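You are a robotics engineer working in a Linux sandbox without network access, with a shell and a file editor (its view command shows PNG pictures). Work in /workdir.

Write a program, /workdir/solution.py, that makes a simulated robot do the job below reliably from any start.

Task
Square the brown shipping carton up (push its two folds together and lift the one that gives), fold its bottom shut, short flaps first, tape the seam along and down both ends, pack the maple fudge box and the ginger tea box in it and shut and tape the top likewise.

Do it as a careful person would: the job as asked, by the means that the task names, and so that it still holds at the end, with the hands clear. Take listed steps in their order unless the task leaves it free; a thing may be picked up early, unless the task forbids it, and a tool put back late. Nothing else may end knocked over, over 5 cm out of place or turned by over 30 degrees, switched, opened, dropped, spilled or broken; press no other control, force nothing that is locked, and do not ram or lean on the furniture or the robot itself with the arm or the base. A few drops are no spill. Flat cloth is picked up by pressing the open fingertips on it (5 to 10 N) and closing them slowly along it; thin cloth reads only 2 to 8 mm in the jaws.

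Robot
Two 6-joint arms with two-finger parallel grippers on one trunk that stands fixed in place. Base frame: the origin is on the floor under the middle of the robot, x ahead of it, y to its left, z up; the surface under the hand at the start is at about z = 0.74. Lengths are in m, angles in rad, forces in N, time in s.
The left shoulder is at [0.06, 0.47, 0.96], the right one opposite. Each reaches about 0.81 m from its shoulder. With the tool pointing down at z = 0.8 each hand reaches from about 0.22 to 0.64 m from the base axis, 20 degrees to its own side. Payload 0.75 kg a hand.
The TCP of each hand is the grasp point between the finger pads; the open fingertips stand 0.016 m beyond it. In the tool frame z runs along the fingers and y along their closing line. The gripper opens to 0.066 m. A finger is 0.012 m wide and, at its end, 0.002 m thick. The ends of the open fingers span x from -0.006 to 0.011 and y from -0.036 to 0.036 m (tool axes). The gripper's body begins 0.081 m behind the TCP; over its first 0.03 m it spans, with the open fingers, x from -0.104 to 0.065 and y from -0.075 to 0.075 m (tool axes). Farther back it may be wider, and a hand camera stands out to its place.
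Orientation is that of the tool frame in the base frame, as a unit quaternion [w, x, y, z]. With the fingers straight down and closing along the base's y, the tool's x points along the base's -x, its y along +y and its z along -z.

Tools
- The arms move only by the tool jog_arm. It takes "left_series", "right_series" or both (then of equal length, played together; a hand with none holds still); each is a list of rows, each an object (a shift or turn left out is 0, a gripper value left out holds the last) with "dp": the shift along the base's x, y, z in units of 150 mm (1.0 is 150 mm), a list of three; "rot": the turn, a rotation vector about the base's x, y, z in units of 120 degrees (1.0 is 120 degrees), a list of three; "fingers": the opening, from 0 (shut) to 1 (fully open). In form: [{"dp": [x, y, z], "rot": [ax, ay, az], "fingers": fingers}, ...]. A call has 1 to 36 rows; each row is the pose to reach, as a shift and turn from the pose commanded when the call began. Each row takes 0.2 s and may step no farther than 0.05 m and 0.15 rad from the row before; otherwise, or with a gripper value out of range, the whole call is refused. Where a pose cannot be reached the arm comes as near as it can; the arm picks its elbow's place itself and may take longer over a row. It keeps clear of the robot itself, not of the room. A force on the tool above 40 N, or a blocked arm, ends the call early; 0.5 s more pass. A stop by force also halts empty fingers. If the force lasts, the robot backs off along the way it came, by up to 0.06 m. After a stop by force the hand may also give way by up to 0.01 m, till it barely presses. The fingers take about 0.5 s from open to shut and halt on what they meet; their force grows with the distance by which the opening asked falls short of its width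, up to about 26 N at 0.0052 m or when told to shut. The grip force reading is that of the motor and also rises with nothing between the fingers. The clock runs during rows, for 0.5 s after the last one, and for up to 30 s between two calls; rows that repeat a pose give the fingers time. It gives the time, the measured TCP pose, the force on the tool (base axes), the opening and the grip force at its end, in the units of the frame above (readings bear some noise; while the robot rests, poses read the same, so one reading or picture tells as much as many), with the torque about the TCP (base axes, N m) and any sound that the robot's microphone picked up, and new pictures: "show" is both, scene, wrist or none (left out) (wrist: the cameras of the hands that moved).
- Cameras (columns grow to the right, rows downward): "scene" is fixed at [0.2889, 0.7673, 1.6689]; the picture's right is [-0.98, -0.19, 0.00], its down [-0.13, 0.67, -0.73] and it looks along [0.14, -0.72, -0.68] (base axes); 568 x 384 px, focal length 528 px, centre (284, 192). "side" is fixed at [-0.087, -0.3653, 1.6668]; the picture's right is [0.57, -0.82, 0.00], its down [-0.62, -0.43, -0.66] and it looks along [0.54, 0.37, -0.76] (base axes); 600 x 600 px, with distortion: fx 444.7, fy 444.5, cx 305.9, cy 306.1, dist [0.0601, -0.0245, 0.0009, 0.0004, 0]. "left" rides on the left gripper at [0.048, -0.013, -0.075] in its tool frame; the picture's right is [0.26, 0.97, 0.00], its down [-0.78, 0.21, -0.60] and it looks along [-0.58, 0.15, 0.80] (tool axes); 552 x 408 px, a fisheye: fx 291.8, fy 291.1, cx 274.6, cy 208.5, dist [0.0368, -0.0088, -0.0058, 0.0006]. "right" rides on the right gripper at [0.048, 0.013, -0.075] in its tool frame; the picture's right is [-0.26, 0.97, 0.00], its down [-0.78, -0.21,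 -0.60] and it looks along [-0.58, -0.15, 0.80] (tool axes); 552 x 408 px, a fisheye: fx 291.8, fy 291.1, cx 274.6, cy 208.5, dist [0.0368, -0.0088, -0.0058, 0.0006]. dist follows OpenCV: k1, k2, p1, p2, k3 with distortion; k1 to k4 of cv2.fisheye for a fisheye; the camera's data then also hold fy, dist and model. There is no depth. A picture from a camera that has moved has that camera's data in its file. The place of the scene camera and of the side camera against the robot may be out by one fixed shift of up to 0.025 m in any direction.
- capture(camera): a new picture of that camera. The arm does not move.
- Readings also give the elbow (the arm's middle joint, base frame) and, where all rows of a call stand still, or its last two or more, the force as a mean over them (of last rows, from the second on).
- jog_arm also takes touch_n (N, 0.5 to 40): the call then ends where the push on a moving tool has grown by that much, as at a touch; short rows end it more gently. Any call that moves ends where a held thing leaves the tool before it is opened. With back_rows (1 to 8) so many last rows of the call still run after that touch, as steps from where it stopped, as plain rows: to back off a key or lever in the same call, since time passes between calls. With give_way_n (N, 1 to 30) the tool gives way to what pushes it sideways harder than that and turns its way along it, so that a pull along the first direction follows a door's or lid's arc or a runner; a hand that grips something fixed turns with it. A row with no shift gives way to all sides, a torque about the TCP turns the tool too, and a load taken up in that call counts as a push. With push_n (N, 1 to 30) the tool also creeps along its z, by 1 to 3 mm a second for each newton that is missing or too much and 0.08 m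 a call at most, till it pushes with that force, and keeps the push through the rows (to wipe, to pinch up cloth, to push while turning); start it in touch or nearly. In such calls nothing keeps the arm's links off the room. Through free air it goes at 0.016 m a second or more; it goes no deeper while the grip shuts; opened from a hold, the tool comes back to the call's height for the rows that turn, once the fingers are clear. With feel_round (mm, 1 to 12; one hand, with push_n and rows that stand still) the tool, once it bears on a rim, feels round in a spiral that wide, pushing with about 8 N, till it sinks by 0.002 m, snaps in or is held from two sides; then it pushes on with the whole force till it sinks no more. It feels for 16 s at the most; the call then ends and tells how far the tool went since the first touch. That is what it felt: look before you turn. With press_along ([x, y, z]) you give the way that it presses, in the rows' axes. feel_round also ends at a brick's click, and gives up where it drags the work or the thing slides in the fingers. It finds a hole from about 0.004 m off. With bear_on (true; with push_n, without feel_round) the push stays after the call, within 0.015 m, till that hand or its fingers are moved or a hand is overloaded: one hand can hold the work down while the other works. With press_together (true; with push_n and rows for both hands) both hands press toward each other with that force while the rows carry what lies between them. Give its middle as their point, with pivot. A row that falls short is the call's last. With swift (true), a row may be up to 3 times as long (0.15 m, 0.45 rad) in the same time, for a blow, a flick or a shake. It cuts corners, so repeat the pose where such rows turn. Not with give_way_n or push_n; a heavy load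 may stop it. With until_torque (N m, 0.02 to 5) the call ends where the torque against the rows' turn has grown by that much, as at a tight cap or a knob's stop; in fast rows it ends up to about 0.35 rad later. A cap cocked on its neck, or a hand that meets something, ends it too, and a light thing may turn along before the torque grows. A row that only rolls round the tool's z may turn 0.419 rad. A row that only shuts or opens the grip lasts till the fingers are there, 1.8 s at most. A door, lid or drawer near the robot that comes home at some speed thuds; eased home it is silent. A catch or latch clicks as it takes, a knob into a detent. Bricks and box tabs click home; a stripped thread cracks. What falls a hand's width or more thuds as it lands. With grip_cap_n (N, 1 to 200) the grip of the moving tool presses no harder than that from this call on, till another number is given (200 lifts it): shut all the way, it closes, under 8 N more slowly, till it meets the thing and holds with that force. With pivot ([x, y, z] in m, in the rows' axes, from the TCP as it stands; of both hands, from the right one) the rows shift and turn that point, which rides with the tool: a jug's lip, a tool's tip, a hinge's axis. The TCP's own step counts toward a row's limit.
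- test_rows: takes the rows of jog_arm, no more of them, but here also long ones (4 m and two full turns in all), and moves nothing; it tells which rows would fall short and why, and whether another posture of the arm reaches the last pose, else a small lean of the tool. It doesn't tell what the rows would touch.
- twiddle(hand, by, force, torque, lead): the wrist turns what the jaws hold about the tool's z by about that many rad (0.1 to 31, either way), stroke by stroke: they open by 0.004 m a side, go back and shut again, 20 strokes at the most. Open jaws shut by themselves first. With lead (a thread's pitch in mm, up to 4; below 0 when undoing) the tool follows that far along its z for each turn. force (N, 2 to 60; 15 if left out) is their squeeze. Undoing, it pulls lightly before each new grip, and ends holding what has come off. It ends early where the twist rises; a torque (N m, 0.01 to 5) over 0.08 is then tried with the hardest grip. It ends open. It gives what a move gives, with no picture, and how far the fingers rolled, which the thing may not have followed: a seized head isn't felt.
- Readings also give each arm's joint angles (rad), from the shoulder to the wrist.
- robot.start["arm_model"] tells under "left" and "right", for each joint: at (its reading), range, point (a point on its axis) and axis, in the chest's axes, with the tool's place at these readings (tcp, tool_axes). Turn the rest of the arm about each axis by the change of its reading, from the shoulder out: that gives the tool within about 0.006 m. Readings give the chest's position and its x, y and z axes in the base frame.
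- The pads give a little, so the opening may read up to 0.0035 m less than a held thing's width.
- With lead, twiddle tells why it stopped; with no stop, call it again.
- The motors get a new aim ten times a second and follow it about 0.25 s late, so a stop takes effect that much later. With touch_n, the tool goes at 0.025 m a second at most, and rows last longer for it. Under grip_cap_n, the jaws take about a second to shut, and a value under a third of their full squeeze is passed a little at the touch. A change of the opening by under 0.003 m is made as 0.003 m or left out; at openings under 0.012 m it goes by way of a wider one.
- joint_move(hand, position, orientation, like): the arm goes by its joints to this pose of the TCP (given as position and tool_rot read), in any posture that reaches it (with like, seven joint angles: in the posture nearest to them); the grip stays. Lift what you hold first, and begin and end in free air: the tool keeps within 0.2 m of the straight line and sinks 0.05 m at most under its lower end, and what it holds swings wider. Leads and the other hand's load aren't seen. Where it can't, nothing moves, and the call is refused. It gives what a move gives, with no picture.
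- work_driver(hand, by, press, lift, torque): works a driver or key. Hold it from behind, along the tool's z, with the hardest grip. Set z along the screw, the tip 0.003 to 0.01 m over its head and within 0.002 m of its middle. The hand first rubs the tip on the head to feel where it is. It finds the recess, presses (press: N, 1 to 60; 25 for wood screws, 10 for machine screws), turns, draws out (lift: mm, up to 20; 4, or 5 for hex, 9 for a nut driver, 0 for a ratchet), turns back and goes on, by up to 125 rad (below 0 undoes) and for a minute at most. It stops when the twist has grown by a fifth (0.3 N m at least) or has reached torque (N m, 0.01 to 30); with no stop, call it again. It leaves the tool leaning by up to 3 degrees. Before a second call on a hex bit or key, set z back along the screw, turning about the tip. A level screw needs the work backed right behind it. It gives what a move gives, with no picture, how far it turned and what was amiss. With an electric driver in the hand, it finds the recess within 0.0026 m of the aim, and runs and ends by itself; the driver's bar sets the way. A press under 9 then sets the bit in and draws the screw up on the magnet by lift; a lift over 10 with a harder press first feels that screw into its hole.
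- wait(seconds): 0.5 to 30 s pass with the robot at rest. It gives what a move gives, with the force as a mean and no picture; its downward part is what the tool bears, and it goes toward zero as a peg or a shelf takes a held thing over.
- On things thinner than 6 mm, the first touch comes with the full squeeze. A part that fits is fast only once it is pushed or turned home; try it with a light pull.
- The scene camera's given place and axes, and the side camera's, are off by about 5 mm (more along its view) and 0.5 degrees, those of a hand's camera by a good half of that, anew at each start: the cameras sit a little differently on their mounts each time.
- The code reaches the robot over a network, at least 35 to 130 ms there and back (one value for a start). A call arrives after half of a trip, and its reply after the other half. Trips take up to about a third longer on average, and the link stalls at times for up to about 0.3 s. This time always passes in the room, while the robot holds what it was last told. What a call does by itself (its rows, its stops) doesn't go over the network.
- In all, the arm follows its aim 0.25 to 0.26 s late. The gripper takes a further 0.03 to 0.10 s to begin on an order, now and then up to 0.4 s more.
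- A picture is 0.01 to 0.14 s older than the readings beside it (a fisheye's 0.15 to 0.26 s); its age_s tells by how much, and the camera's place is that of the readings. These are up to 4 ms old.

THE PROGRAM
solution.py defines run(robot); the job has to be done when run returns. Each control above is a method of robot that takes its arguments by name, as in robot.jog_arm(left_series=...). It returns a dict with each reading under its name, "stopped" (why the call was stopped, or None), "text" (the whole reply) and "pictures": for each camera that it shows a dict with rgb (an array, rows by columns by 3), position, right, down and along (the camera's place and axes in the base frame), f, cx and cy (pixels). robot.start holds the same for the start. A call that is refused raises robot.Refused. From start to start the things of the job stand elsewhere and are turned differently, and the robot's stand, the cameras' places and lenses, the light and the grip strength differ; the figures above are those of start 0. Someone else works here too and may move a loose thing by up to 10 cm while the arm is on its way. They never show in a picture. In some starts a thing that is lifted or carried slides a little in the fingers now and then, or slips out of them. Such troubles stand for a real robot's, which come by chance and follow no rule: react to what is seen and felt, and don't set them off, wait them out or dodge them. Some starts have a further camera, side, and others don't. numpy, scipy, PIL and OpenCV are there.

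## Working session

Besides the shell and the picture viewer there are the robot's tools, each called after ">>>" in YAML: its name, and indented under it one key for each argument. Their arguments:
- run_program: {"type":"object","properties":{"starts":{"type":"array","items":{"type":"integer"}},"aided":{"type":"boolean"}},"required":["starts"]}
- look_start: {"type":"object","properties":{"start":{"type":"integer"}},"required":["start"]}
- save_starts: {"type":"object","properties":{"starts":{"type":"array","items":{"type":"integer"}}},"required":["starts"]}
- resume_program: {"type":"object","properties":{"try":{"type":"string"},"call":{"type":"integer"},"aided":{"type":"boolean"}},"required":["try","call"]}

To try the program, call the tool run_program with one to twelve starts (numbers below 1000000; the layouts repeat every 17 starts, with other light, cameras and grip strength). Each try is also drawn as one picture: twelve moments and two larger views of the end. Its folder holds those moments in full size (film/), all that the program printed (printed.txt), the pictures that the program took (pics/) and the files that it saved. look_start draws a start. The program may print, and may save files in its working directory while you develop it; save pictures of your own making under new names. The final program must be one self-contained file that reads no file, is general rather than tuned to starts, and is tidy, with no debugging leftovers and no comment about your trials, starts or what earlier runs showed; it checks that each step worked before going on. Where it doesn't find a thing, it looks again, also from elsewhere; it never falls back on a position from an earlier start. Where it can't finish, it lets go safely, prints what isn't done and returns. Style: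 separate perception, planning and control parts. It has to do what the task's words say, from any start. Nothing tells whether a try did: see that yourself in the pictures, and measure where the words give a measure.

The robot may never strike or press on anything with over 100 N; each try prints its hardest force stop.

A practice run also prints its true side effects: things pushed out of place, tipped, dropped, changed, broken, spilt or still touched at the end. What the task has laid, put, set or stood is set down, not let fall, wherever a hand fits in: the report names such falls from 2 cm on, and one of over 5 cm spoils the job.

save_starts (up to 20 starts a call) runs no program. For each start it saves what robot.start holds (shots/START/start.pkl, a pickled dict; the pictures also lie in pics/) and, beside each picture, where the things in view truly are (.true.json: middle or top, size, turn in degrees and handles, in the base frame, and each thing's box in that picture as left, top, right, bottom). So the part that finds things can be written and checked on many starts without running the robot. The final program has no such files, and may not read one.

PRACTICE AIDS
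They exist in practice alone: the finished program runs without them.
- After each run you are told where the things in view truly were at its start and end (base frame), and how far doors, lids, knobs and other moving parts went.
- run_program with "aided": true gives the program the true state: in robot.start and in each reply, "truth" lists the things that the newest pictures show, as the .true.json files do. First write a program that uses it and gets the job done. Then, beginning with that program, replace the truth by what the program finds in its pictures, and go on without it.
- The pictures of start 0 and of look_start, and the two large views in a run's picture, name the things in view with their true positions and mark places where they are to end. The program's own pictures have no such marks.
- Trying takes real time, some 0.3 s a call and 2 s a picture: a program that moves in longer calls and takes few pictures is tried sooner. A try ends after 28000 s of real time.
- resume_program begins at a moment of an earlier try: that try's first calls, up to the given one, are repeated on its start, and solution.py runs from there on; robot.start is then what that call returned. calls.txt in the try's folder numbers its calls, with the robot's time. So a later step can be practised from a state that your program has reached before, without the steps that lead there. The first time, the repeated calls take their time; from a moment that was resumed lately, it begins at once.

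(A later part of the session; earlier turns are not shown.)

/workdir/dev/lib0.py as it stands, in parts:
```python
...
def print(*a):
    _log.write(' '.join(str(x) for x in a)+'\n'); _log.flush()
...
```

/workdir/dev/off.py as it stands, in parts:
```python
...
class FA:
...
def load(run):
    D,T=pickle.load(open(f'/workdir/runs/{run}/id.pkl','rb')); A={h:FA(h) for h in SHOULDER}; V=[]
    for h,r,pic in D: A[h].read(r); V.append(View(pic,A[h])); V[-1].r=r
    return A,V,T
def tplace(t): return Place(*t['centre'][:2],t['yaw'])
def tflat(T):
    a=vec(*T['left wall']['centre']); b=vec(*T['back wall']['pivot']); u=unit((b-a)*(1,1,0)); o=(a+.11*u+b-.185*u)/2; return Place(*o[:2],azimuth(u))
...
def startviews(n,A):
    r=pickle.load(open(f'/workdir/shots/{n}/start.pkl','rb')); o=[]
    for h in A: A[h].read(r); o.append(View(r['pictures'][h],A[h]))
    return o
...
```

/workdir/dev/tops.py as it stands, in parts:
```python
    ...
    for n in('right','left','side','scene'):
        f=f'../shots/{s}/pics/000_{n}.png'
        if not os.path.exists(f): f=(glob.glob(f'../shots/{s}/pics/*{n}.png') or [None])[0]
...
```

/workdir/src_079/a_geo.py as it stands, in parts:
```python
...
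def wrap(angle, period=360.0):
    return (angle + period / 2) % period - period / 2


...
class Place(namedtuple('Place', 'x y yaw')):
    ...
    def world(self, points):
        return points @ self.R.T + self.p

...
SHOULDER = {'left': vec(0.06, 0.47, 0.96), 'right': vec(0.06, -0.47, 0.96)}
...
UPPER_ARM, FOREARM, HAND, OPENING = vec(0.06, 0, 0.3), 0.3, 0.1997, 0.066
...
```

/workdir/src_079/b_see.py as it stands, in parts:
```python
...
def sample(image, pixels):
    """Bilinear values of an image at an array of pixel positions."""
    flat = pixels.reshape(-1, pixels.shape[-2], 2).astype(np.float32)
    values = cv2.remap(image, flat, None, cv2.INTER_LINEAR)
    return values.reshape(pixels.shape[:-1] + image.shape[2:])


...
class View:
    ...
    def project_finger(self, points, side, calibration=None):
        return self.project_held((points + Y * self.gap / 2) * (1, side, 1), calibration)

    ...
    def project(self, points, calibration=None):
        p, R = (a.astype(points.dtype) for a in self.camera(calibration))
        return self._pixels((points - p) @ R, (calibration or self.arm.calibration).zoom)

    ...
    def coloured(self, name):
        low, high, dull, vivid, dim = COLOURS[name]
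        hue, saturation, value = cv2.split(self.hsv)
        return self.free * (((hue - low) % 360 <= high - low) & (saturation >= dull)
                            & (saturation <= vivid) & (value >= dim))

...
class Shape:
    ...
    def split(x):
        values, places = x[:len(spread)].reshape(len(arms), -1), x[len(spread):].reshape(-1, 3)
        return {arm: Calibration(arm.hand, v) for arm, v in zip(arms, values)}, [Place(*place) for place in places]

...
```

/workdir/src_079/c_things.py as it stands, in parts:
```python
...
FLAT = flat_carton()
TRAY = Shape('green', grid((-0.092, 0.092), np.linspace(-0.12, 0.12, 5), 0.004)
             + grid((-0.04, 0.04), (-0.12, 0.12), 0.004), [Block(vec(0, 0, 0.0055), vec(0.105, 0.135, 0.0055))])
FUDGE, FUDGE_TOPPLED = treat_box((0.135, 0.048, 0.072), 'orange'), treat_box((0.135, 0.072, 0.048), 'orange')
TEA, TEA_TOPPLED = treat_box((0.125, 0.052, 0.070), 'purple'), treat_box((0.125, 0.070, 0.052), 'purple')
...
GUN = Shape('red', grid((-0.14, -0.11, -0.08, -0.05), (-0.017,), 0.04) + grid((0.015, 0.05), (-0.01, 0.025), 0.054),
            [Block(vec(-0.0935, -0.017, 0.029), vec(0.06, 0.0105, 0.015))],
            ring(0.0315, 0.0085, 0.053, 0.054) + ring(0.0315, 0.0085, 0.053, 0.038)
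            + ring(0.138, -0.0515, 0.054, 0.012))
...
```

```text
truly, at the start (base frame, m): brown shipping carton middle [0.316, -0.072, 0.742], turned -73.0 degrees; maple fudge box middle [0.459, 0.309, 0.78], turned 21.0 degrees; brown shipping carton inside top [0.273, -0.086, 0.818], turned -73.0 degrees; ginger tea box middle [0.501, 0.199, 0.779], turned 21.0 degrees; brown shipping carton left wall middle [0.305, -0.039, 0.748], turned to 2.0 degrees (shut 90.0, open 0.0); brown shipping carton left top flap middle [0.386, -0.014, 0.748], turned to 0.0 degrees (shut 90.0, open 0.0); brown shipping carton front top flap middle [0.401, -0.046, 0.742], turned to 0.0 degrees (shut 90.0, open 0.0); brown shipping carton left bottom flap middle [0.224, -0.064, 0.748], turned to 0.0 degrees (shut 90.0, open 0.0); brown shipping carton front bottom flap middle [0.231, -0.099, 0.742], turned to 0.0 degrees (shut 90.0, open 0.0); treat tray middle [0.481, 0.251, 0.745], turned 21.0 degrees; brown shipping carton back wall middle [0.361, -0.215, 0.751], turned to 178.0 degrees (shut 90.0, open 0.0); brown shipping carton back top flap middle [0.445, -0.189, 0.751], turned to 0.0 degrees (shut 90.0, open 0.0); brown shipping carton back bottom flap middle [0.276, -0.242, 0.751], turned to 0.0 degrees (shut 90.0, open 0.0); carton leaflet middle [0.692, -0.205, 0.873], turned -88.0 degrees; red tape gun middle [0.401, -0.429, 0.769], turned 20.0 degrees
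truly, at the end (base frame, m): brown shipping carton middle [0.422, -0.153, 0.792], turned 174.0 degrees; maple fudge box middle [0.429, -0.04, 0.783], turned -4.0 degrees; brown shipping carton inside top [0.43, -0.077, 0.748], turned 174.0 degrees; ginger tea box middle [0.424, -0.107, 0.782], turned -8.0 degrees; red tape gun middle [0.39, -0.433, 0.769], turned 20.0 degrees; treat tray middle [0.489, 0.263, 0.745], turned 22.0 degrees; brown shipping carton back top flap middle [0.428, -0.038, 0.843], turned to 90.3 degrees (shut 90.0, open 0.0); brown shipping carton back wall middle [0.432, 0.0, 0.792], turned to 92.4 degrees (shut 90.0, open 0.0); brown shipping carton front top flap middle [0.426, -0.115, 0.843], turned to 90.2 degrees (shut 90.0, open 0.0); brown shipping carton right top flap middle [0.354, -0.067, 0.839], turned to 90.0 degrees (shut 90.0, open 0.0); brown shipping carton left top flap middle [0.5, -0.085, 0.839], turned to 90.0 degrees (shut 90.0, open 0.0); brown shipping carton back bottom flap middle [0.428, -0.038, 0.742], turned to 90.0 degrees (shut 90.0, open 0.0); brown shipping carton right wall middle [0.315, -0.065, 0.792], turned to 87.6 degrees (shut 90.0, open 0.0)
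truly, parts that move: brown shipping carton left wall turns from 90 (shut) to 0 (open) degrees: 2 at the start, 2 to 135 on the way, 87.6 at the end; brown shipping carton left top flap turns from 90 (shut) to 0 (open) degrees: 0 at the start, 0 to 92.9 on the way, 90 at the end; brown shipping carton front top flap turns from 90 (shut) to 0 (open) degrees: 0 at the start, -0.9 to 90.3 on the way, 90.2 at the end; brown shipping carton left bottom flap turns from 90 (shut) to 0 (open) degrees: 0 at the start, 0 to 101.2 on the way, 89.7 at the end; brown shipping carton front bottom flap turns from 90 (shut) to 0 (open) degrees: 0 at the start, -0.3 to 90.3 on the way, 90 at the end; brown shipping carton back wall turns from 90 (shut) to 0 (open) degrees: 178 at the start, 45 to 178 on the way, 92.4 at the end; brown shipping carton back top flap turns from 90 (shut) to 0 (open) degrees: 0 at the start, -1.5 to 90.3 on the way, 90.3 at the end; brown shipping carton back bottom flap turns from 90 (shut) to 0 (open) degrees: 0 at the start, -5.8 to 90.3 on the way, 90 at the end
The carton is packed and taped.

start 64: the program ran to its end; ended at 998 s after 547 calls; force stops 0; side effects: none; picture: runs/079_start64/film.png
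truly, at the start (base frame, m): brown shipping carton middle [0.425, -0.12, 0.742], turned -59.0 degrees; maple fudge box middle [0.535, 0.144, 0.78], turned -147.0 degrees; brown shipping carton inside top [0.387, -0.143, 0.818], turned -59.0 degrees; ginger tea box middle [0.471, 0.242, 0.779], turned -147.0 degrees; brown shipping carton front bottom flap middle [0.349, -0.166, 0.742], turned to 0.0 degrees (shut 90.0, open 0.0); brown shipping carton left bottom flap middle [0.334, -0.134, 0.748], turned to 0.0 degrees (shut 90.0, open 0.0); brown shipping carton back bottom flap middle [0.426, -0.295, 0.751], turned to 0.0 degrees (shut 90.0, open 0.0); brown shipping carton left wall middle [0.407, -0.09, 0.748], turned to 2.0 degrees (shut 90.0, open 0.0); brown shipping carton back wall middle [0.502, -0.249, 0.751], turned to 178.0 degrees (shut 90.0, open 0.0); brown shipping carton right bottom flap middle [0.447, -0.323, 0.744], turned to -0.0 degrees (shut 90.0, open 0.0); treat tray middle [0.501, 0.196, 0.745], turned -147.0 degrees; brown shipping carton right wall middle [0.52, -0.279, 0.744], turned to 2.0 degrees (shut 90.0, open 0.0); brown shipping carton left top flap middle [0.48, -0.046, 0.748], turned to 0.0 degrees (shut 90.0, open 0.0); brown shipping carton front top flap middle [0.501, -0.075, 0.742], turned to 0.0 degrees (shut 90.0, open 0.0); brown shipping carton back top flap middle [0.578, -0.203, 0.751], turned to 0.0 degrees (shut 90.0, open 0.0); brown shipping carton right top flap middle [0.593, -0.235, 0.744], turned to -0.0 degrees (shut 90.0, open 0.0)
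truly, at the end (base frame, m): brown shipping carton middle [0.43, -0.153, 0.792], turned 174.0 degrees; maple fudge box middle [0.436, -0.042, 0.783], turned 174.0 degrees; brown shipping carton inside top [0.439, -0.076, 0.748], turned 174.0 degrees; ginger tea box middle [0.432, -0.109, 0.782], turned 172.0 degrees; red tape gun middle [0.479, -0.552, 0.769], turned -15.0 degrees; treat tray middle [0.506, 0.204, 0.745], turned -146.0 degrees; brown shipping carton back top flap middle [0.437, -0.037, 0.843], turned to 90.3 degrees (shut 90.0, open 0.0); brown shipping carton back wall middle [0.441, 0.001, 0.792], turned to 92.5 degrees (shut 90.0, open 0.0); brown shipping carton right top flap middle [0.362, -0.066, 0.839], turned to 90.0 degrees (shut 90.0, open 0.0); brown shipping carton left top flap middle [0.509, -0.085, 0.839], turned to 90.0 degrees (shut 90.0, open 0.0); brown shipping carton front top flap middle [0.434, -0.115, 0.843], turned to 90.2 degrees (shut 90.0, open 0.0); brown shipping carton right wall middle [0.324, -0.063, 0.792], turned to 87.5 degrees (shut 90.0, open 0.0); brown shipping carton back bottom flap middle [0.437, -0.037, 0.742], turned to 90.0 degrees (shut 90.0, open 0.0); brown shipping carton left wall middle [0.547, -0.088, 0.792], turned to 87.5 degrees (shut 90.0, open 0.0); brown shipping carton right bottom flap middle [0.362, -0.066, 0.745], turned to 89.7 degrees (shut 90.0, open 0.0); brown shipping carton left bottom flap middle [0.509, -0.085, 0.745], turned to 89.7 degrees (shut 90.0, open 0.0)
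truly, parts that move: brown shipping carton front bottom flap turns from 90 (shut) to 0 (open) degrees: 0 at the start, 0 to 90.3 on the way, 90 at the end; brown shipping carton left bottom flap turns from 90 (shut) to 0 (open) degrees: 0 at the start, 0 to 98.8 on the way, 89.7 at the end; brown shipping carton back bottom flap turns from 90 (shut) to 0 (open) degrees: 0 at the start, -2.1 to 90.3 on the way, 90 at the end; brown shipping carton left wall turns from 90 (shut) to 0 (open) degrees: 2 at the start, 2 to 135 on the way, 87.5 at the end; brown shipping carton back wall turns from 90 (shut) to 0 (open) degrees: 178 at the start, 45 to 178 on the way, 92.5 at the end; brown shipping carton right bottom flap turns from 90 (shut) to 0 (open) degrees: -0 at the start, -0 to 103 on the way, 89.7 at the end; brown shipping carton right wall turns from 90 (shut) to 0 (open) degrees: 2 at the start, 2 to 135 on the way, 87.5 at the end; brown shipping carton left top flap turns from 90 (shut) to 0 (open) degrees: 0 at the start, 0 to 92.7 on the way, 90 at the end
The carton is packed and taped.

start 65: the program ran to its end; ended at 1213 s after 681 calls; force stops 0; side effects: none; picture: runs/079_start65/film.png
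truly, at the start (base frame, m): brown shipping carton middle [0.47, -0.025, 0.742], turned -90.0 degrees; maple fudge box middle [0.441, 0.257, 0.78], turned 108.0 degrees; brown shipping carton inside top [0.425, -0.025, 0.818], turned -90.0 degrees; ginger tea box middle [0.552, 0.293, 0.779], turned 108.0 degrees; brown shipping carton front bottom flap middle [0.381, -0.025, 0.742], turned to 0.0 degrees (shut 90.0, open 0.0); brown shipping carton left bottom flap middle [0.385, 0.01, 0.748], turned to 0.0 degrees (shut 90.0, open 0.0); brown shipping carton back bottom flap middle [0.381, -0.175, 0.751], turned to 0.0 degrees (shut 90.0, open 0.0); treat tray middle [0.5, 0.276, 0.745], turned 108.0 degrees; brown shipping carton left wall middle [0.47, 0.01, 0.748], turned to 2.0 degrees (shut 90.0, open 0.0); brown shipping carton right bottom flap middle [0.385, -0.21, 0.744], turned to -0.0 degrees (shut 90.0, open 0.0); brown shipping carton back wall middle [0.47, -0.175, 0.751], turned to 178.0 degrees (shut 90.0, open 0.0); brown shipping carton right wall middle [0.47, -0.21, 0.744], turned to 2.0 degrees (shut 90.0, open 0.0); brown shipping carton left top flap middle [0.555, 0.01, 0.748], turned to 0.0 degrees (shut 90.0, open 0.0); brown shipping carton front top flap middle [0.559, -0.025, 0.742], turned to 0.0 degrees (shut 90.0, open 0.0); brown shipping carton back top flap middle [0.559, -0.175, 0.751], turned to 0.0 degrees (shut 90.0, open 0.0); brown shipping carton right top flap middle [0.555, -0.21, 0.744], turned to -0.0 degrees (shut 90.0, open 0.0)
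truly, at the end (base frame, m): brown shipping carton middle [0.426, -0.146, 0.792], turned 175.0 degrees; maple fudge box middle [0.431, -0.038, 0.783], turned 176.0 degrees; brown shipping carton inside top [0.433, -0.07, 0.748], turned 175.0 degrees; ginger tea box middle [0.409, -0.104, 0.782], turned 177.0 degrees; red tape gun middle [0.502, -0.417, 0.769], turned 1.0 degrees; treat tray middle [0.505, 0.286, 0.745], turned 109.0 degrees; brown shipping carton front top flap middle [0.429, -0.108, 0.843], turned to 90.2 degrees (shut 90.0, open 0.0); brown shipping carton back top flap middle [0.43, -0.031, 0.843], turned to 90.3 degrees (shut 90.0, open 0.0); brown shipping carton back wall middle [0.433, 0.007, 0.792], turned to 92.6 degrees (shut 90.0, open 0.0); brown shipping carton left top flap middle [0.503, -0.078, 0.839], turned to 90.0 degrees (shut 90.0, open 0.0); brown shipping carton right top flap middle [0.356, -0.061, 0.839], turned to 90.0 degrees (shut 90.0, open 0.0)
truly, parts that move: brown shipping carton front bottom flap turns from 90 (shut) to 0 (open) degrees: 0 at the start, 0 to 90.3 on the way, 90 at the end; brown shipping carton left bottom flap turns from 90 (shut) to 0 (open) degrees: 0 at the start, 0 to 99.2 on the way, 89.7 at the end; brown shipping carton back bottom flap turns from 90 (shut) to 0 (open) degrees: 0 at the start, -6.1 to 90.3 on the way, 90 at the end; brown shipping carton left wall turns from 90 (shut) to 0 (open) degrees: 2 at the start, 2 to 135 on the way, 87.4 at the end; brown shipping carton right bottom flap turns from 90 (shut) to 0 (open) degrees: -0 at the start, -0 to 98.8 on the way, 89.7 at the end; brown shipping carton back wall turns from 90 (shut) to 0 (open) degrees: 178 at the start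, 45 to 178 on the way, 92.6 at the end; brown shipping carton right wall turns from 90 (shut) to 0 (open) degrees: 2 at the start, 2 to 135 on the way, 87.4 at the end; brown shipping carton left top flap turns from 90 (shut) to 0 (open) degrees: 0 at the start, 0 to 92.8 on the way, 90 at the end
Setback while trying to make room: the tray is not seen as it should be
Setback while trying to make room: the tray is not seen as it should be
Setback while trying to make room: the tray is not seen as it should be
Setback while trying to make room: the tray is not seen as it should be
Setback while trying to make room: the tray is not seen as it should be
The carton is packed and taped.

start 66: the program ran to its end; ended at 874 s after 528 calls; force stops 0; side effects: parcel tray was pushed out of place; parcel fudge was dropped, not set down; maple fudge box was let fall 9 cm into its place; picture: runs/079_start66/film.png
truly, at the start (base frame, m): brown shipping carton middle [0.356, -0.097, 0.742], turned -87.0 degrees; maple fudge box middle [0.416, 0.182, 0.78], turned 87.0 degrees; brown shipping carton inside top [0.311, -0.099, 0.818], turned -87.0 degrees; ginger tea box middle [0.533, 0.176, 0.779], turned 87.0 degrees; treat tray middle [0.478, 0.179, 0.745], turned 87.0 degrees; brown shipping carton back wall middle [0.363, -0.246, 0.751], turned to 178.0 degrees (shut 90.0, open 0.0); brown shipping carton back top flap middle [0.452, -0.242, 0.751], turned to 0.0 degrees (shut 90.0, open 0.0); brown shipping carton right wall middle [0.364, -0.282, 0.744], turned to 2.0 degrees (shut 90.0, open 0.0); brown shipping carton back bottom flap middle [0.274, -0.251, 0.751], turned to 0.0 degrees (shut 90.0, open 0.0); brown shipping carton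 right top flap middle [0.449, -0.277, 0.744], turned to -0.0 degrees (shut 90.0, open 0.0); brown shipping carton right bottom flap middle [0.28, -0.285, 0.744], turned to -0.0 degrees (shut 90.0, open 0.0); brown shipping carton left wall middle [0.354, -0.061, 0.748], turned to 2.0 degrees (shut 90.0, open 0.0); brown shipping carton front top flap middle [0.444, -0.092, 0.742], turned to 0.0 degrees (shut 90.0, open 0.0); brown shipping carton front bottom flap middle [0.267, -0.101, 0.742], turned to 0.0 degrees (shut 90.0, open 0.0); brown shipping carton left top flap middle [0.439, -0.057, 0.748], turned to 0.0 degrees (shut 90.0, open 0.0); brown shipping carton left bottom flap middle [0.269, -0.066, 0.748], turned to 0.0 degrees (shut 90.0, open 0.0)
truly, at the end (base frame, m): brown shipping carton middle [0.321, 0.019, 0.792], turned 91.0 degrees; maple fudge box middle [0.337, 0.344, 0.773], turned 89.0 degrees; brown shipping carton inside top [0.398, 0.02, 0.748], turned 91.0 degrees; ginger tea box middle [0.51, 0.34, 0.779], turned 89.0 degrees; brown shipping carton right top flap middle [0.396, 0.135, 0.877], turned to 0.0 degrees (shut 90.0, open 0.0); brown shipping carton front top flap middle [0.321, 0.019, 0.881], turned to -0.2 degrees (shut 90.0, open 0.0); brown shipping carton right wall middle [0.396, 0.135, 0.792], turned to 87.6 degrees (shut 90.0, open 0.0); brown shipping carton left top flap middle [0.4, -0.089, 0.877], turned to 0.3 degrees (shut 90.0, open 0.0); brown shipping carton right bottom flap middle [0.398, 0.097, 0.746], turned to 89.9 degrees (shut 90.0, open 0.0); brown shipping carton back top flap middle [0.474, 0.027, 0.881], turned to 1.0 degrees (shut 90.0, open 0.0); treat tray middle [0.455, 0.342, 0.745], turned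 89.0 degrees; brown shipping carton front bottom flap middle [0.359, 0.019, 0.742], turned to 90.2 degrees (shut 90.0, open 0.0); brown shipping carton back wall middle [0.474, 0.027, 0.792], turned to 92.4 degrees (shut 90.0, open 0.0); brown shipping carton back bottom flap middle [0.436, 0.027, 0.742], turned to 90.2 degrees (shut 90.0, open 0.0); brown shipping carton left wall middle [0.4, -0.089, 0.792], turned to 87.6 degrees (shut 90.0, open 0.0)
truly, parts that move: brown shipping carton back wall turns from 90 (shut) to 0 (open) degrees: 178 at the start, 45 to 178 on the way, 92.4 at the end; brown shipping carton back top flap turns from 90 (shut) to 0 (open) degrees: 0 at the start, -2.3 to 2.4 on the way, 1 at the end; brown shipping carton right wall turns from 90 (shut) to 0 (open) degrees: 2 at the start, 2 to 135 on the way, 87.6 at the end; brown shipping carton back bottom flap turns from 90 (shut) to 0 (open) degrees: 0 at the start, -5.8 to 90.3 on the way, 90.2 at the end; brown shipping carton right top flap turns from 90 (shut) to 0 (open) degrees: -0 at the start, -0 to -0 on the way, 0 at the end; brown shipping carton right bottom flap turns from 90 (shut) to 0 (open) degrees: -0 at the start, -0 to 97.9 on the way, 89.9 at the end; brown shipping carton left wall turns from 90 (shut) to 0 (open) degrees: 2 at the start, 2 to 135 on the way, 87.6 at the end; brown shipping carton front top flap turns from 90 (shut) to 0 (open) degrees: 0 at the start, -0.2 to 4.1 on the way, -0.2 at the end
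Setback while trying to pack the maple fudge box: a move ended early (stopped in row 7 (left hand): the held thing left the tool; the commanded pose is now the measured one)
Setback while trying to pack the maple fudge box: the maple fudge box is not in the fingers
Setback while trying to pack the maple fudge box: the maple fudge box is not in the fingers
Setback while trying to pack the maple fudge box: the maple fudge box is not in the fingers
Setback while trying to pack the maple fudge box: the maple fudge box is not in the fingers
Setback while trying to pack the maple fudge box: the maple fudge box is not in the fingers
Setback while trying to pack the maple fudge box: a pose is out of reach
Setback while trying to pack the maple fudge box: a pose is out of reach
Not done: pack the maple fudge box, pack the ginger tea box, fold the top shut, tape the top, put the tray back, put the tape gun back
```

```bash
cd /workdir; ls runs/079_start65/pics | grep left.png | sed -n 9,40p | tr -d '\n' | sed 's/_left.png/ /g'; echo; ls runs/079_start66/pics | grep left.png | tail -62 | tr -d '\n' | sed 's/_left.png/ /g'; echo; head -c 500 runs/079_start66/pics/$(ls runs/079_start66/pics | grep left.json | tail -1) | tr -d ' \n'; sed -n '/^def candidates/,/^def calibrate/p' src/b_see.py
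```

```text
059 088 091 095 098 102 105 108 115 120 123 126 130 133 136 143 147 151 154 157 161 164 171 175 178 182 185 188 191 198 202 205 
056 060 081 085 088 094 107 111 119 131 138 160 177 185 198 221 231 244 250 308 313 323 330 344 348 352 355 358 372 379 392 396 399 403 408 420 424 430 442 446 451 464 468 473 486 490 495 508 512 515 518 521 526 530 544 548 551 554 559 563 566 569 
{"position":[0.1922,0.2731,1.1543],"right":[0.6625,0.7384,0.1255],"down":[0.7018,-0.6705,0.2404],"along":[0.2617,-0.0712,-0.9625],"f":291.8,"cx":274.6,"cy":208.5,"fy":291.1,"dist":[0.0368,-0.0088,-0.0058,0.0006],"model":"fisheye","age_s":0.211}def candidates(view, shape, guess, span, turn):
    """The few places within span (m) and turn (degrees) of the guess that best suit the picture."""
    random = np.random.default_rng(0)
    edges = shape.edges(view, guess, guess.at(0, 0, 3) if turn > 50 else None)
    chosen = random.permutation(len(edges.points))[:90]
    colour, texture = view.coloured(shape.colour), blur(view.grain, 10)

    def turned(points, places):
        c, s = np.cos(rad(places[:, 2:])), np.sin(rad(places[:, 2:]))
        x, y, z = points.T
        return np.float32(np.stack([c * x - s * y, s * x + c * y, z + 0 * c], -1))

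    def placed(points, places):
        return turned(points, places) + np.float32(places * (1, 1, 0) + TABLE * Z)[:, None]

    def tint(places):
        pixels = view.project(placed(shape.spots, places))
        return sample(colour, pixels).mean(1) / sample(view.free, pixels).mean(1).clip(0.6)

    def outline(places, grain):
        pixels, along = view.project_edges(placed(edges.points[chosen], places),
                                           turned(edges.tangents[chosen], places))
        g, c, s = sample(grain, pixels), along[..., 0], along[..., 1]
        return ((g[..., 0] * (c * c - s * s) + g[..., 1] * 2 * c * s).mean(1)
                / sample(view.free, pixels).mean(1).clip(0.7))

    cell = vec(0.008, 0.008, deg(0.008 / norm(edges.points[:, :2], axis=1).mean()))
    extent = vec(span, span, turn)
    places = guess + random.uniform(-1, 1, (int(np.prod(2 * extent / cell).clip(2000, 60000)), 3)) * extent
    for sigma in (4.0, 2.5, 1.5):
        grain = blur(view.grain, sigma) - texture
        scores = np.concatenate([tint(part) * outline(part, grain)
                                 for part in np.array_split(places, len(places) // 2000 + 1)])
        ranked, kept = places[np.argsort(-scores)[:3000]], []
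        while len(ranked) and len(kept) < 6 * sigma - 5:
            kept.append(ranked[0])
            ranked = ranked[norm((ranked - ranked[0]) / cell, axis=1) > 1.2]
        places = np.repeat(kept, 200, 0) + random.normal(size=(200 * len(kept), 3)) * cell * sigma / 8
    return [Place(*place) for place in kept], tint(np.array(kept))


def fit(views, shape, place):
    place = refine(views, shape, place)
    return Sighting(np.mean([agreement(view, shape, place) for view in views]), place, shape)


def best(sightings):
    return max(sightings, key=lambda sighting: sighting.score)


def locate(views, shape, guess, span, turn):
    """The best place for the shape near a guess, and how well the pictures agree with it."""
    sightings = []
    for view in views:
        for place, tint in zip(*candidates(view, shape, guess, span, turn)):
            seen = fit(views, shape, place)
            sightings.append(seen._replace(score=seen.score * min(1.0, tint / 0.7)))
    return best(sightings)


def calibrate(arms, views, sightings):
```

```bash
cd /workdir; cat > dev/ps.py <<'E'
import cv2,numpy as np,sys
# ps.py RUN:HAND:n,n,n ... -> v/a.png
ims=[]
for a in sys.argv[1:]:
    r,h,ns=a.split(':')
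    for n in ns.split(','):
        im=cv2.resize(cv2.imread(f'/workdir/runs/{r}/pics/{int(n):03d}_{h}.png'),(368,272),interpolation=cv2.INTER_AREA); cv2.putText(im,r[-2:]+':'+n,(8,24),0,.7,(0,255,255),2); ims.append(im)
ims+=[0*ims[0]]*(-len(ims)%4)
cv2.imwrite('/workdir/v/a.png',np.vstack([np.hstack(ims[i:i+4]) for i in range(0,len(ims),4)]))
E
python3 dev/ps.py 079_start65:left:88,91,95,98,102,105,108,115 079_start66:left:372,396,399,403,408,420,424,430
```

```text
(no output)
```

View /workdir/v/a.png

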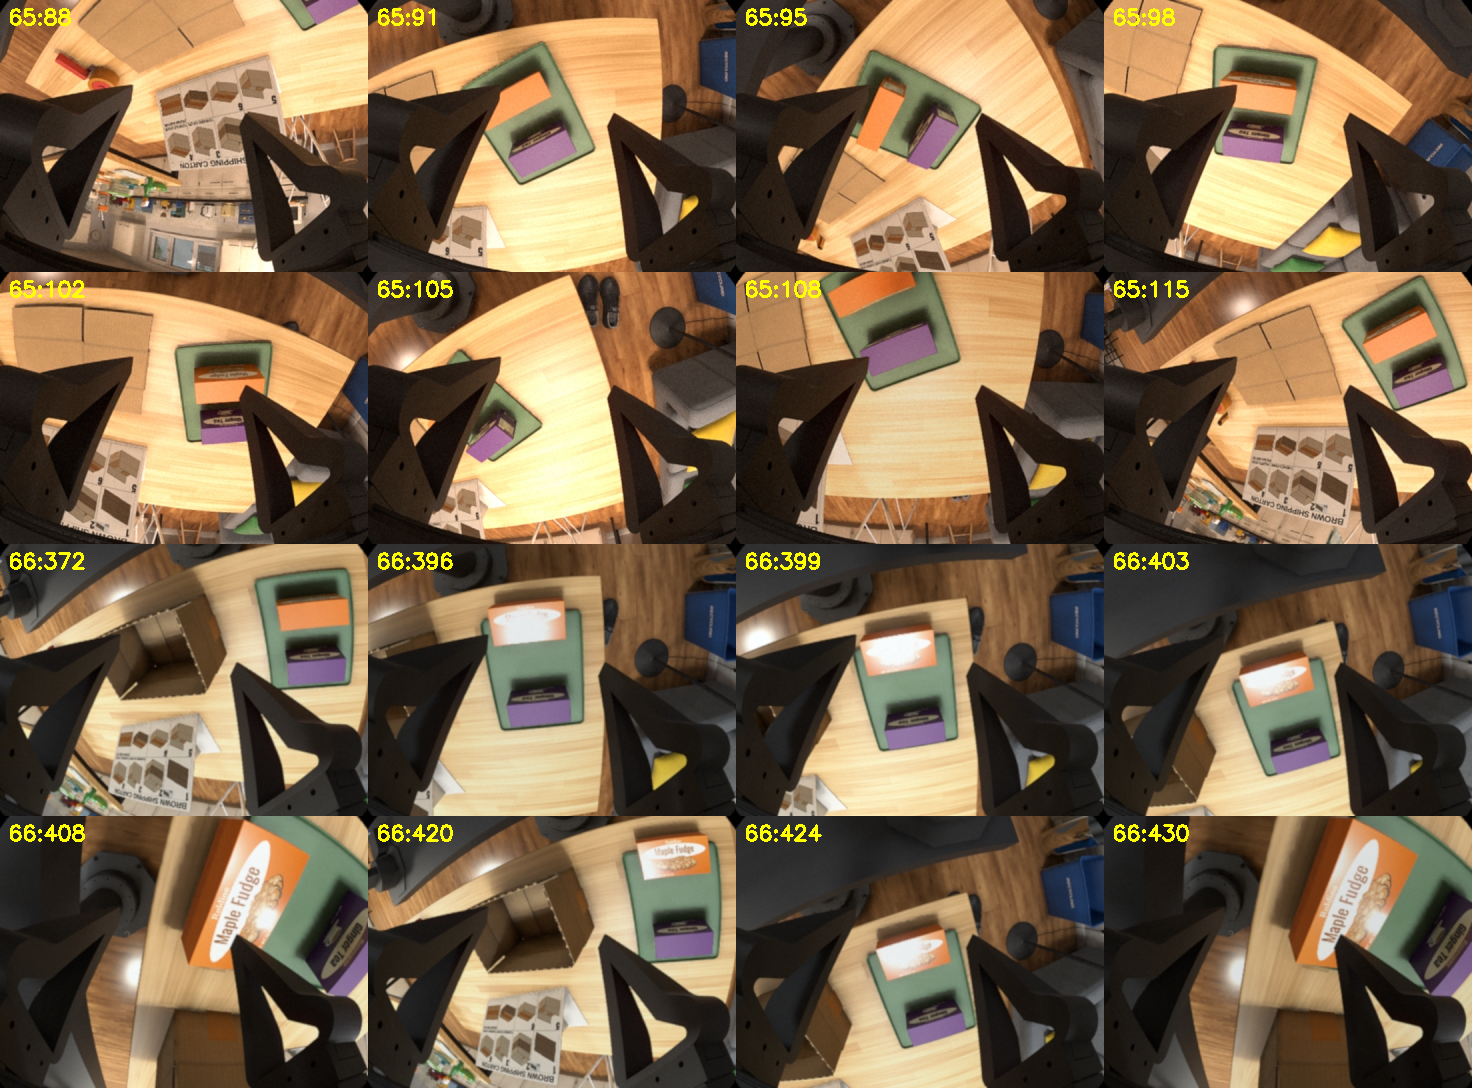

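```bash
cd /workdir; sed -n '1,22p;65,165p;199,227p' src/b_see.py; sed -n '12,40p' dev/off.py | cut -c1-260
```

```text
# =====================================================================================
# Perception: pictures, edge models and their fitting
# =====================================================================================

Block = namedtuple('Block', 'centre half R', defaults=(np.eye(3),))
Edges = namedtuple('Edges', 'points tangents dark part')
Matches = namedtuple('Matches', 'points pixels normals weights')
Sighting = namedtuple('Sighting', 'score place shape')

STAND = Block(vec(-0.1, 0, 0.81), vec(0.305, 0.75, 0.02))
FINGER_RIM = np.array([(0.0202, 0.0235, -0.0385), (0.0090, 0.0002, 0.0160),
                       (-0.0012, 0.0000, 0.0160), (-0.0260, 0.0064, -0.0600)])
TIP = FINGER_RIM[1:3].mean(0)
KNUCKLE = np.array([(x, y, z) for x, z in ((0.018, -0.04), (0.025, -0.049), (0.025, -0.075)) for y in (0.005, 0.028)])
COLOURS = {  # hue range (degrees), least saturation, greatest saturation, least value
    'green': (75, 175, 0.12, 1.0, 0.1), 'purple': (245, 320, 0.15, 1.0, 0.1),
    'orange': (10, 63, 0.15, 1.0, 0.3), 'red': (-25, 11, 0.25, 1.0, 0.25),
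    'brown': (10, 48, 0.15, 0.8, 0.08), 'white': (0, 360, 0.0, 0.27, 0.2)}


class View:
    """One picture of a hand camera; it follows later corrections of its arm's calibration."""

    def __init__(self, picture, arm):
        self.arm, self.q, self.gap = arm, arm.q, arm.gap
        p, R = arm.reading[:2]
        axes = Rotation.from_matrix(np.c_[picture['right'], picture['down'], picture['along']])
        self.mount = R.T @ (picture['position'] - p), R.T @ axes.as_matrix()
        self.focal = np.float32([picture['f'], picture.get('fy', picture['f'])])
        self.middle = np.float32([picture['cx'], picture['cy']])
        self.lens = np.float32([*picture['dist'][::-1], 1])
        self.rgb = blur(np.float32(picture['rgb']), 0.8)
        self.tone = np.log(self.rgb + 25) * np.float32([0.85, 0.5, 0.2])
        self.hsv = cv2.cvtColor(self.rgb / 255, cv2.COLOR_RGB2HSV)
        self.free = self._beside_fingers()
        gx, gy = (cv2.Sobel(self.tone, -1, *order, scale=1 / 8) for order in ((1, 0), (0, 1)))
        xx, yy, xy = (gx * gx).sum(2), (gy * gy).sum(2), (gx * gy).sum(2)
        self.grain = np.dstack([yy - xx, -2 * xy]) * (self.free / (xx + yy + 0.025 ** 2))[..., None]

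    def _pixels(self, local, zoom):
        radius = np.hypot(local[..., 0], local[..., 1]) + 1e-9
        angle = np.minimum(np.arctan2(radius, local[..., 2]), 1.5)
        scale = zoom * angle * np.polyval(self.lens, angle * angle) / radius
        return local[..., :2] * scale[..., None] * self.focal + self.middle

    def project_held(self, points, calibration=None):
        """The pixels of points given in the tool's axes."""
        c = calibration or self.arm.calibration
        return self._pixels((points - self.mount[0] - c.camera_shift) @ c.camera_turn @ self.mount[1], c.zoom)

    def project_finger(self, points, side, calibration=None):
        return self.project_held((points + Y * self.gap / 2) * (1, side, 1), calibration)

    def _beside_fingers(self):
        free = np.pad(np.ones(np.subtract(self.rgb.shape[:2], 2), np.float32), 1)
        for side in (-1, 1):
            for corners in (FINGER_RIM, np.r_[KNUCKLE, FINGER_RIM[[0, 3]]]):
                hull = cv2.convexHull(np.int32(self.project_finger(corners, side)))
                cv2.fillConvexPoly(free, hull, 0)
                cv2.polylines(free, [hull], True, 0, 20)
        return cv2.erode(free, np.ones((5, 5)))

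    def fingertip(self, side):
        """The pixel of a fingertip's middle, from the dark finger's outline; fingers open."""
        a, b, c, d = FINGER_RIM
        rim = np.r_[np.linspace(b + 0.3 * (a - b), b, 12), np.linspace(b, c, 12)[1:-1],
                    np.linspace(c, c + 0.25 * (d - c), 12)]
        pixels = self.project_finger(rim, side)
        outward = np.gradient(pixels, axis=0)[:, ::-1] * (-side, side)
        outward /= norm(outward, axis=1, keepdims=True)
        grey, shift = self.rgb.sum(2), np.zeros(2)
        for step in (1.0, 0.1):
            shifts = shift + step * np.mgrid[-25:26, -25:26].reshape(2, -1).T
            line = pixels + shifts[:, None]
            contrast = sample(grey, line + 1.5 * outward) - sample(grey, line - 1.5 * outward)
            shift = shifts[contrast.sum(1).argmax()]
        return self.project_finger(TIP, side) + shift

    def camera(self, calibration=None):
        c = calibration or self.arm.calibration
        p, R = c.pose(self.q)[:2]
        return p + R @ (self.mount[0] + c.camera_shift), R @ c.camera_turn @ self.mount[1]

    def project(self, points, calibration=None):
        p, R = (a.astype(points.dtype) for a in self.camera(calibration))
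        return self._pixels((points - p) @ R, (calibration or self.arm.calibration).zoom)

    def project_edges(self, points, tangents):
        pixels = self.project(points)
        along = self.project(points + 0.002 * tangents) - pixels
        return pixels, along / (np.hypot(along[..., :1], along[..., 1:]) + 1e-9)

    def coloured(self, name):
        low, high, dull, vivid, dim = COLOURS[name]
        hue, saturation, value = cv2.split(self.hsv)
        return self.free * (((hue - low) % 360 <= high - low) & (saturation >= dull)
                            & (saturation <= vivid) & (value >= dim))

    def match(self, edges, place, width):
        """For each model edge point, the best picture edge within `width` pixels across it."""
        pixels, along = self.project_edges(place.world(edges.points), edges.tangents @ place.R.T)
        normals = along[:, ::-1] * (-1, 1)
        offsets = np.arange(-width, width + 0.1, 0.25)[:, None]
        line = pixels + offsets[..., None] * normals

        def tone(across):
            return sum(sample(self.tone, line + across * normals + k * along) for k in (-2, 0, 2)) / 3

        step = norm(tone(0.8) - tone(-0.8), axis=2)
        ridge = np.minimum(tone(-2.5).sum(2), tone(2.5).sum(2)) - tone(0).sum(2)
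        strength = np.where(edges.dark, 2 * ridge, step).clip(0)
        peak = np.pad((strength[1:-1] >= strength[:-2]) & (strength[1:-1] > strength[2:]), ((1, 1), (0, 0)))
        quality = peak * strength ** 2 / (strength ** 2 + 0.06 ** 2) * (sample(self.free, line) > 0.99)
        best = (quality * (1 - 0.5 * (offsets / width) ** 2)).argmax(0), np.arange(len(pixels))
        return Matches(edges.points, line[best], normals, quality[best])

    def misfit(self, matches, place, calibration=None):
        pixels = self.project(place.world(matches.points), calibration)
        return ((pixels - matches.pixels) * matches.normals).sum(1)


def robust(misfit, weights, scale):
    """Residuals whose squares sum to a weighted Cauchy loss."""
    return np.sign(misfit) * scale * np.sqrt(weights * np.log1p((misfit / scale) ** 2))


def support(view, edges, place):
    """For each edge point, how well the picture bears it out (0..1), and whether it is in sight."""
    matches = view.match(edges, place, 3)
    shown = sample(view.free, view.project(place.world(edges.points)))
    return matches.weights * np.exp(-(view.misfit(matches, place) / 2) ** 2), shown


def agreement(view, shape, place):
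    """The share (0..1) of the model's edges that the picture bears out."""
    borne, shown = support(view, shape.edges(view, place), place)
    return borne.sum() / max(shown.sum(), 0.6 * len(shown), 8)


def refine(views, shape, place):
    for width in (5, 3, 2):
        found = [view.match(shape.edges(view, place), place, width) for view in views]

        def residuals(x):
            return np.concatenate([robust(view.misfit(m, Place(*x)), m.weights, width / 3)
                                   for view, m in zip(views, found)] + [(x - place) * (50, 50, 0.2)])

        place = Place(*least_squares(residuals, place, x_scale=(0.002, 0.002, 1), max_nfev=8).x)
    return place

    for h,r,pic in D: A[h].read(r); V.append(View(pic,A[h])); V[-1].r=r
    return A,V,T
def tplace(t): return Place(*t['centre'][:2],t['yaw'])
def tflat(T):
    a=vec(*T['left wall']['centre']); b=vec(*T['back wall']['pivot']); u=unit((b-a)*(1,1,0)); o=(a+.11*u+b-.185*u)/2; return Place(*o[:2],azimuth(u))
def err(a,b,per=360): return '(%.0f,%.0f,%.1f)'%(1e3*(a.x-b.x),1e3*(a.y-b.y),wrap(a.yaw-b.yaw,per))
def draw(v,items,k=1):
    im=np.uint8(v.rgb*(.5+.5*v.free[...,None])); im=cv2.resize(im,None,fx=k,fy=k,interpolation=cv2.INTER_CUBIC)
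    for sh,pl in items:
        e=sh.edges(v,pl)
        for p,d in zip(v.project(pl.world(e.points)),e.dark): cv2.circle(im,tuple(np.int32(((p+.5)*k-.5)*8).tolist()),10,(0,0,255) if d else (0,255,255),-1,cv2.LINE_AA,3)
    return im
def sheet(ims,cols,name='a',w=None):
    if w: ims=[cv2.resize(i,(w,int(i.shape[0]*w/i.shape[1])),interpolation=cv2.INTER_AREA) for i in ims]
    H=max(i.shape[0] for i in ims); W=max(i.shape[1] for i in ims); o=np.zeros((H*(-(-len(ims)//cols)),W*cols,3),np.uint8)
    for n,i in enumerate(ims): o[n//cols*H:n//cols*H+i.shape[0],n%cols*W:n%cols*W+i.shape[1]]=i
    cv2.imwrite(f'/workdir/v/{name}.png',o[...,::-1])
def startviews(n,A):
    r=pickle.load(open(f'/workdir/shots/{n}/start.pkl','rb')); o=[]
    for h in A: A[h].read(r); o.append(View(r['pictures'][h],A[h]))
    return o
def loadcal(n):
    A,V,T=load(f'054_start{n}')
    for h,e in pickle.load(open(f'cal{n}.pkl','rb')).items(): A[h].calibration=Calibration(h,np.pad(e,(0,19-len(e))))
    return A,V+startviews(n,A),T
def ortho(v,pl,z,xr,yr,res=.0005):
    x,y=np.meshgrid(np.arange(*xr,res),np.arange(yr[1],yr[0],-res)); im=np.uint8(sample(v.rgb,v.project(pl.world(np.stack([x,y,z+0*x],-1)))))
    g=(abs(wrap(x,.02))<res/2)|(abs(wrap(y,.02))<res/2); im[g]=im[g]*.6+(0,100,100); im[(abs(x)<res/2)|(abs(y)<res/2)]=(0,0,255); return im
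def runviews(run):
```

```bash
cd /workdir; ls shots | tr '\n' ' '; python3 -c "
import cv2,numpy as np
im=cv2.imread('runs/079_start65/pics/091_left.png'); h=cv2.cvtColor(cv2.GaussianBlur(np.float32(im)/255,(0,0),2),cv2.COLOR_BGR2HSV)
for n,(x,y) in dict(tray=(170,55),tray2=(213,148),tray3=(125,150),table=(260,150),table2=(100,60),fudge=(160,92),tea=(180,148),carton=(25,82),finger=(50,130)).items(): print(n,h[int(y*1.5),int(x*1.5)].round(2),im[int(y*1.5),int(x*1.5),::-1])
"; cat shots/$(ls shots | head -1)/pics/*left.true.json | tr -d ' \n' | cut -c1-400; ls runs/079_start62/pics | grep left.png | sed -n 32,75p | tr -d '\n' | sed 's/_left.png/ /g'
```

```text
0 1 10 11 12 13 14 15 16 2 3 4 5 6 7 8 9 tray [77.12  0.29  0.53] [126 140  98]
tray2 [70.03  0.24  0.69] [170 177 135]
tray3 [36.5   0.42  0.87] [252 204 145]
table [9.74 0.75 0.1 ] [26 11  8]
table2 [33.14  0.52  1.  ] [254 193 118]
fudge [26.1   0.63  1.  ] [255 164  96]
tea [3.2077e+02 2.7000e-01 7.1000e-01] [180 131 163]
carton [30.1   0.54  0.86] [227 169 107]
finger [27.87  0.58  0.18] [48 34 21]
{"time_s":0.0,"things":[{"name":"brownshippingcarton","centre":[0.501,-0.223,0.742],"size":[0.22,0.101,0.004],"yaw":-74.0,"tilt":0,"foot_top_z":[0.74,0.743]},{"name":"maplefudgebox","centre":[0.574,0.091,0.78],"size":[0.135,0.048,0.072],"yaw":-149.0,"tilt":0,"foot_top_z":[0.744,0.816],"box":[-63,91,2,178]},{"name":"brownshippingcartoninside","top":[0.458,-0.235,0.818],"size":[0.208,0.138],"yaw":-7
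355 358 361 364 378 385 403 406 409 412 419 423 426 429 432 438 442 445 449 455 473 476 483 496 520 529 541 548 603 608 614 620 631 635 640 650 
```

>>> save_starts:
  starts: [1001,1002,1003,1004,1005,1006,1007,1008,1009,1010,1011,1012,1013,1014,1015,1016,1017,1018,1019,65]

```text
shots/1001: start.pkl, pics/000_scene.true.json, pics/000_right.true.json, pics/000_left.true.json, pics/000_side.true.json
shots/1002: start.pkl, pics/000_scene.true.json, pics/000_right.true.json, pics/000_left.true.json, pics/000_side.true.json
shots/1003: start.pkl, pics/000_scene.true.json, pics/000_right.true.json, pics/000_left.true.json, pics/000_side.true.json
shots/1004: start.pkl, pics/000_scene.true.json, pics/000_right.true.json, pics/000_left.true.json, pics/000_side.true.json
shots/1005: start.pkl, pics/000_scene.true.json, pics/000_right.true.json, pics/000_left.true.json, pics/000_side.true.json
shots/1006: start.pkl, pics/000_scene.true.json, pics/000_right.true.json, pics/000_left.true.json, pics/000_side.true.json
shots/1007: start.pkl, pics/000_scene.true.json, pics/000_right.true.json, pics/000_left.true.json, pics/000_side.true.json
shots/1008: start.pkl, pics/000_scene.true.json, pics/000_right.true.json, pics/000_left.true.json, pics/000_side.true.json
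shots/1009: start.pkl, pics/000_scene.true.json, pics/000_right.true.json, pics/000_left.true.json, pics/000_side.true.json
shots/1010: start.pkl, pics/000_scene.true.json, pics/000_right.true.json, pics/000_left.true.json, pics/000_side.true.json
shots/1011: start.pkl, pics/000_scene.true.json, pics/000_right.true.json, pics/000_left.true.json, pics/000_side.true.json
shots/1012: start.pkl, pics/000_scene.true.json, pics/000_right.true.json, pics/000_left.true.json, pics/000_side.true.json
shots/1013: start.pkl, pics/000_scene.true.json, pics/000_right.true.json, pics/000_left.true.json, pics/000_side.true.json
shots/1014: start.pkl, pics/000_scene.true.json, pics/000_right.true.json, pics/000_left.true.json, pics/000_side.true.json
shots/1015: start.pkl, pics/000_scene.true.json, pics/000_right.true.json, pics/000_left.true.json, pics/000_side.true.json
shots/1016: start.pkl, pics/000_scene.true.json, pics/000_right.true.json, pics/000_left.true.json, pics/000_side.true.json
shots/1017: start.pkl, pics/000_scene.true.json, pics/000_right.true.json, pics/000_left.true.json, pics/000_side.true.json
shots/1018: start.pkl, pics/000_scene.true.json, pics/000_right.true.json, pics/000_left.true.json, pics/000_side.true.json
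shots/1019: start.pkl, pics/000_scene.true.json, pics/000_right.true.json, pics/000_left.true.json, pics/000_side.true.json
shots/65: start.pkl, pics/000_scene.true.json, pics/000_right.true.json, pics/000_left.true.json, pics/000_side.true.json
```

```bash
cd /workdir/dev; cat > h1.py <<'E'
from off import *
import os
rows=[]
for n in sorted(map(int,os.listdir('../shots'))):
    A={h:FA(h) for h in SHOULDER}
    for v in startviews(n,A):
        h=v.arm.hand; T={t['name']:t for t in json.load(open(f'../shots/{n}/pics/000_{h}.true.json'))['things']}
        f=np.median(np.concatenate([sample(v.rgb,v.project_finger(np.linspace((.004,.003,.008),(.014,.018,-.03),20),s)) for s in(-1,1)]),0)
        for k,sh in(('treat tray',TRAY),('ginger tea box',TEA),('maple fudge box',FUDGE),('red tape gun',GUN),('flat',FLAT)):
            try: pl=tflat({a.replace('brown shipping carton ',''):b for a,b in T.items()}) if k=='flat' else tplace(T[k])
            except KeyError: continue
            px=v.project(pl.world(sh.spots)); ok=sample(v.free,px)>.99
            if ok.sum()<4: continue
            c=np.median(sample(v.rgb,px[ok]),0); hs=cv2.cvtColor(np.float32(c/255)[None,None],cv2.COLOR_RGB2HSV)[0,0]
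            rows.append((k,n,h[0],*hs,np.log((f[0]+2)/(f[2]+2)),sample(v.coloured(sh.colour),px[ok]).mean()))
for k in sorted({r[0] for r in rows}):
    R=sorted([r for r in rows if r[0]==k],key=lambda r:wrap(r[3]) if 'gun' in k else r[3]); 
    print(k,len(R),'|'.join('%d%s h%.0f s%.2f c%.2f t%.1f'%(r[1],r[2],r[3],r[4],r[6],r[7]) for r in R[:4]+[R[len(R)//2]]+R[-3:]),' minsat %.2f maxsat %.2f'%(min(r[4] for r in R),max(r[4] for r in R)))
E
python3 h1.py; cd ..; python3 dev/ps.py 079_start62:left:403,406,409,412,419,423,426,429
```

```text
flat 58 11r h27 s0.49 c0.64 t1.0|8r h28 s0.50 c0.65 t1.0|65l h30 s0.54 c0.72 t1.0|1016r h31 s0.49 c0.60 t1.0|65r h33 s0.48 c0.61 t1.0|1011r h38 s0.38 c0.36 t1.0|1015l h39 s0.35 c0.33 t1.0|1008r h43 s0.28 c0.18 t1.0  minsat 0.28 maxsat 0.54
ginger tea box 30 1019l h210 s0.15 c0.32 t0.4|6l h223 s0.14 c0.52 t0.5|1009l h253 s0.12 c0.40 t0.5|1015l h263 s0.26 c0.33 t0.6|1009r h287 s0.38 c0.39 t0.4|1017l h318 s0.15 c0.40 t0.4|14l h322 s0.16 c0.42 t0.4|65l h357 s0.26 c0.72 t0.4  minsat 0.12 maxsat 0.42
maple fudge box 30 1018l h22 s0.61 c0.50 t1.0|12l h23 s0.60 c0.35 t1.0|4l h23 s0.58 c0.33 t1.0|1007l h24 s0.57 c0.48 t1.0|1006l h27 s0.49 c0.28 t1.0|15l h43 s0.26 c0.51 t1.0|65l h66 s0.44 c0.72 t0.7|14l h77 s0.27 c0.42 t0.8  minsat 0.26 maxsat 0.76
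red tape gun 9 9r h4 s0.62 c0.56 t0.9|10r h5 s0.72 c0.40 t0.8|0r h7 s0.78 c0.43 t1.0|6r h9 s0.64 c0.44 t0.6|5r h10 s0.82 c0.78 t0.8|1011r h21 s0.72 c0.36 t0.6|1006r h28 s0.48 c0.43 t0.3|3r h32 s0.58 c0.62 t0.2  minsat 0.48 maxsat 0.82
treat tray 44 65l h10 s0.36 c0.72 t0.0|1l h17 s0.13 c0.57 t0.7|4r h24 s0.16 c0.23 t0.4|14l h32 s0.40 c0.42 t0.1|1002r h89 s0.29 c0.58 t0.8|1015l h146 s0.13 c0.33 t0.7|15l h335 s0.13 c0.51 t0.2|1001l h353 s0.12 c0.56 t0.2  minsat 0.12 maxsat 0.50
```

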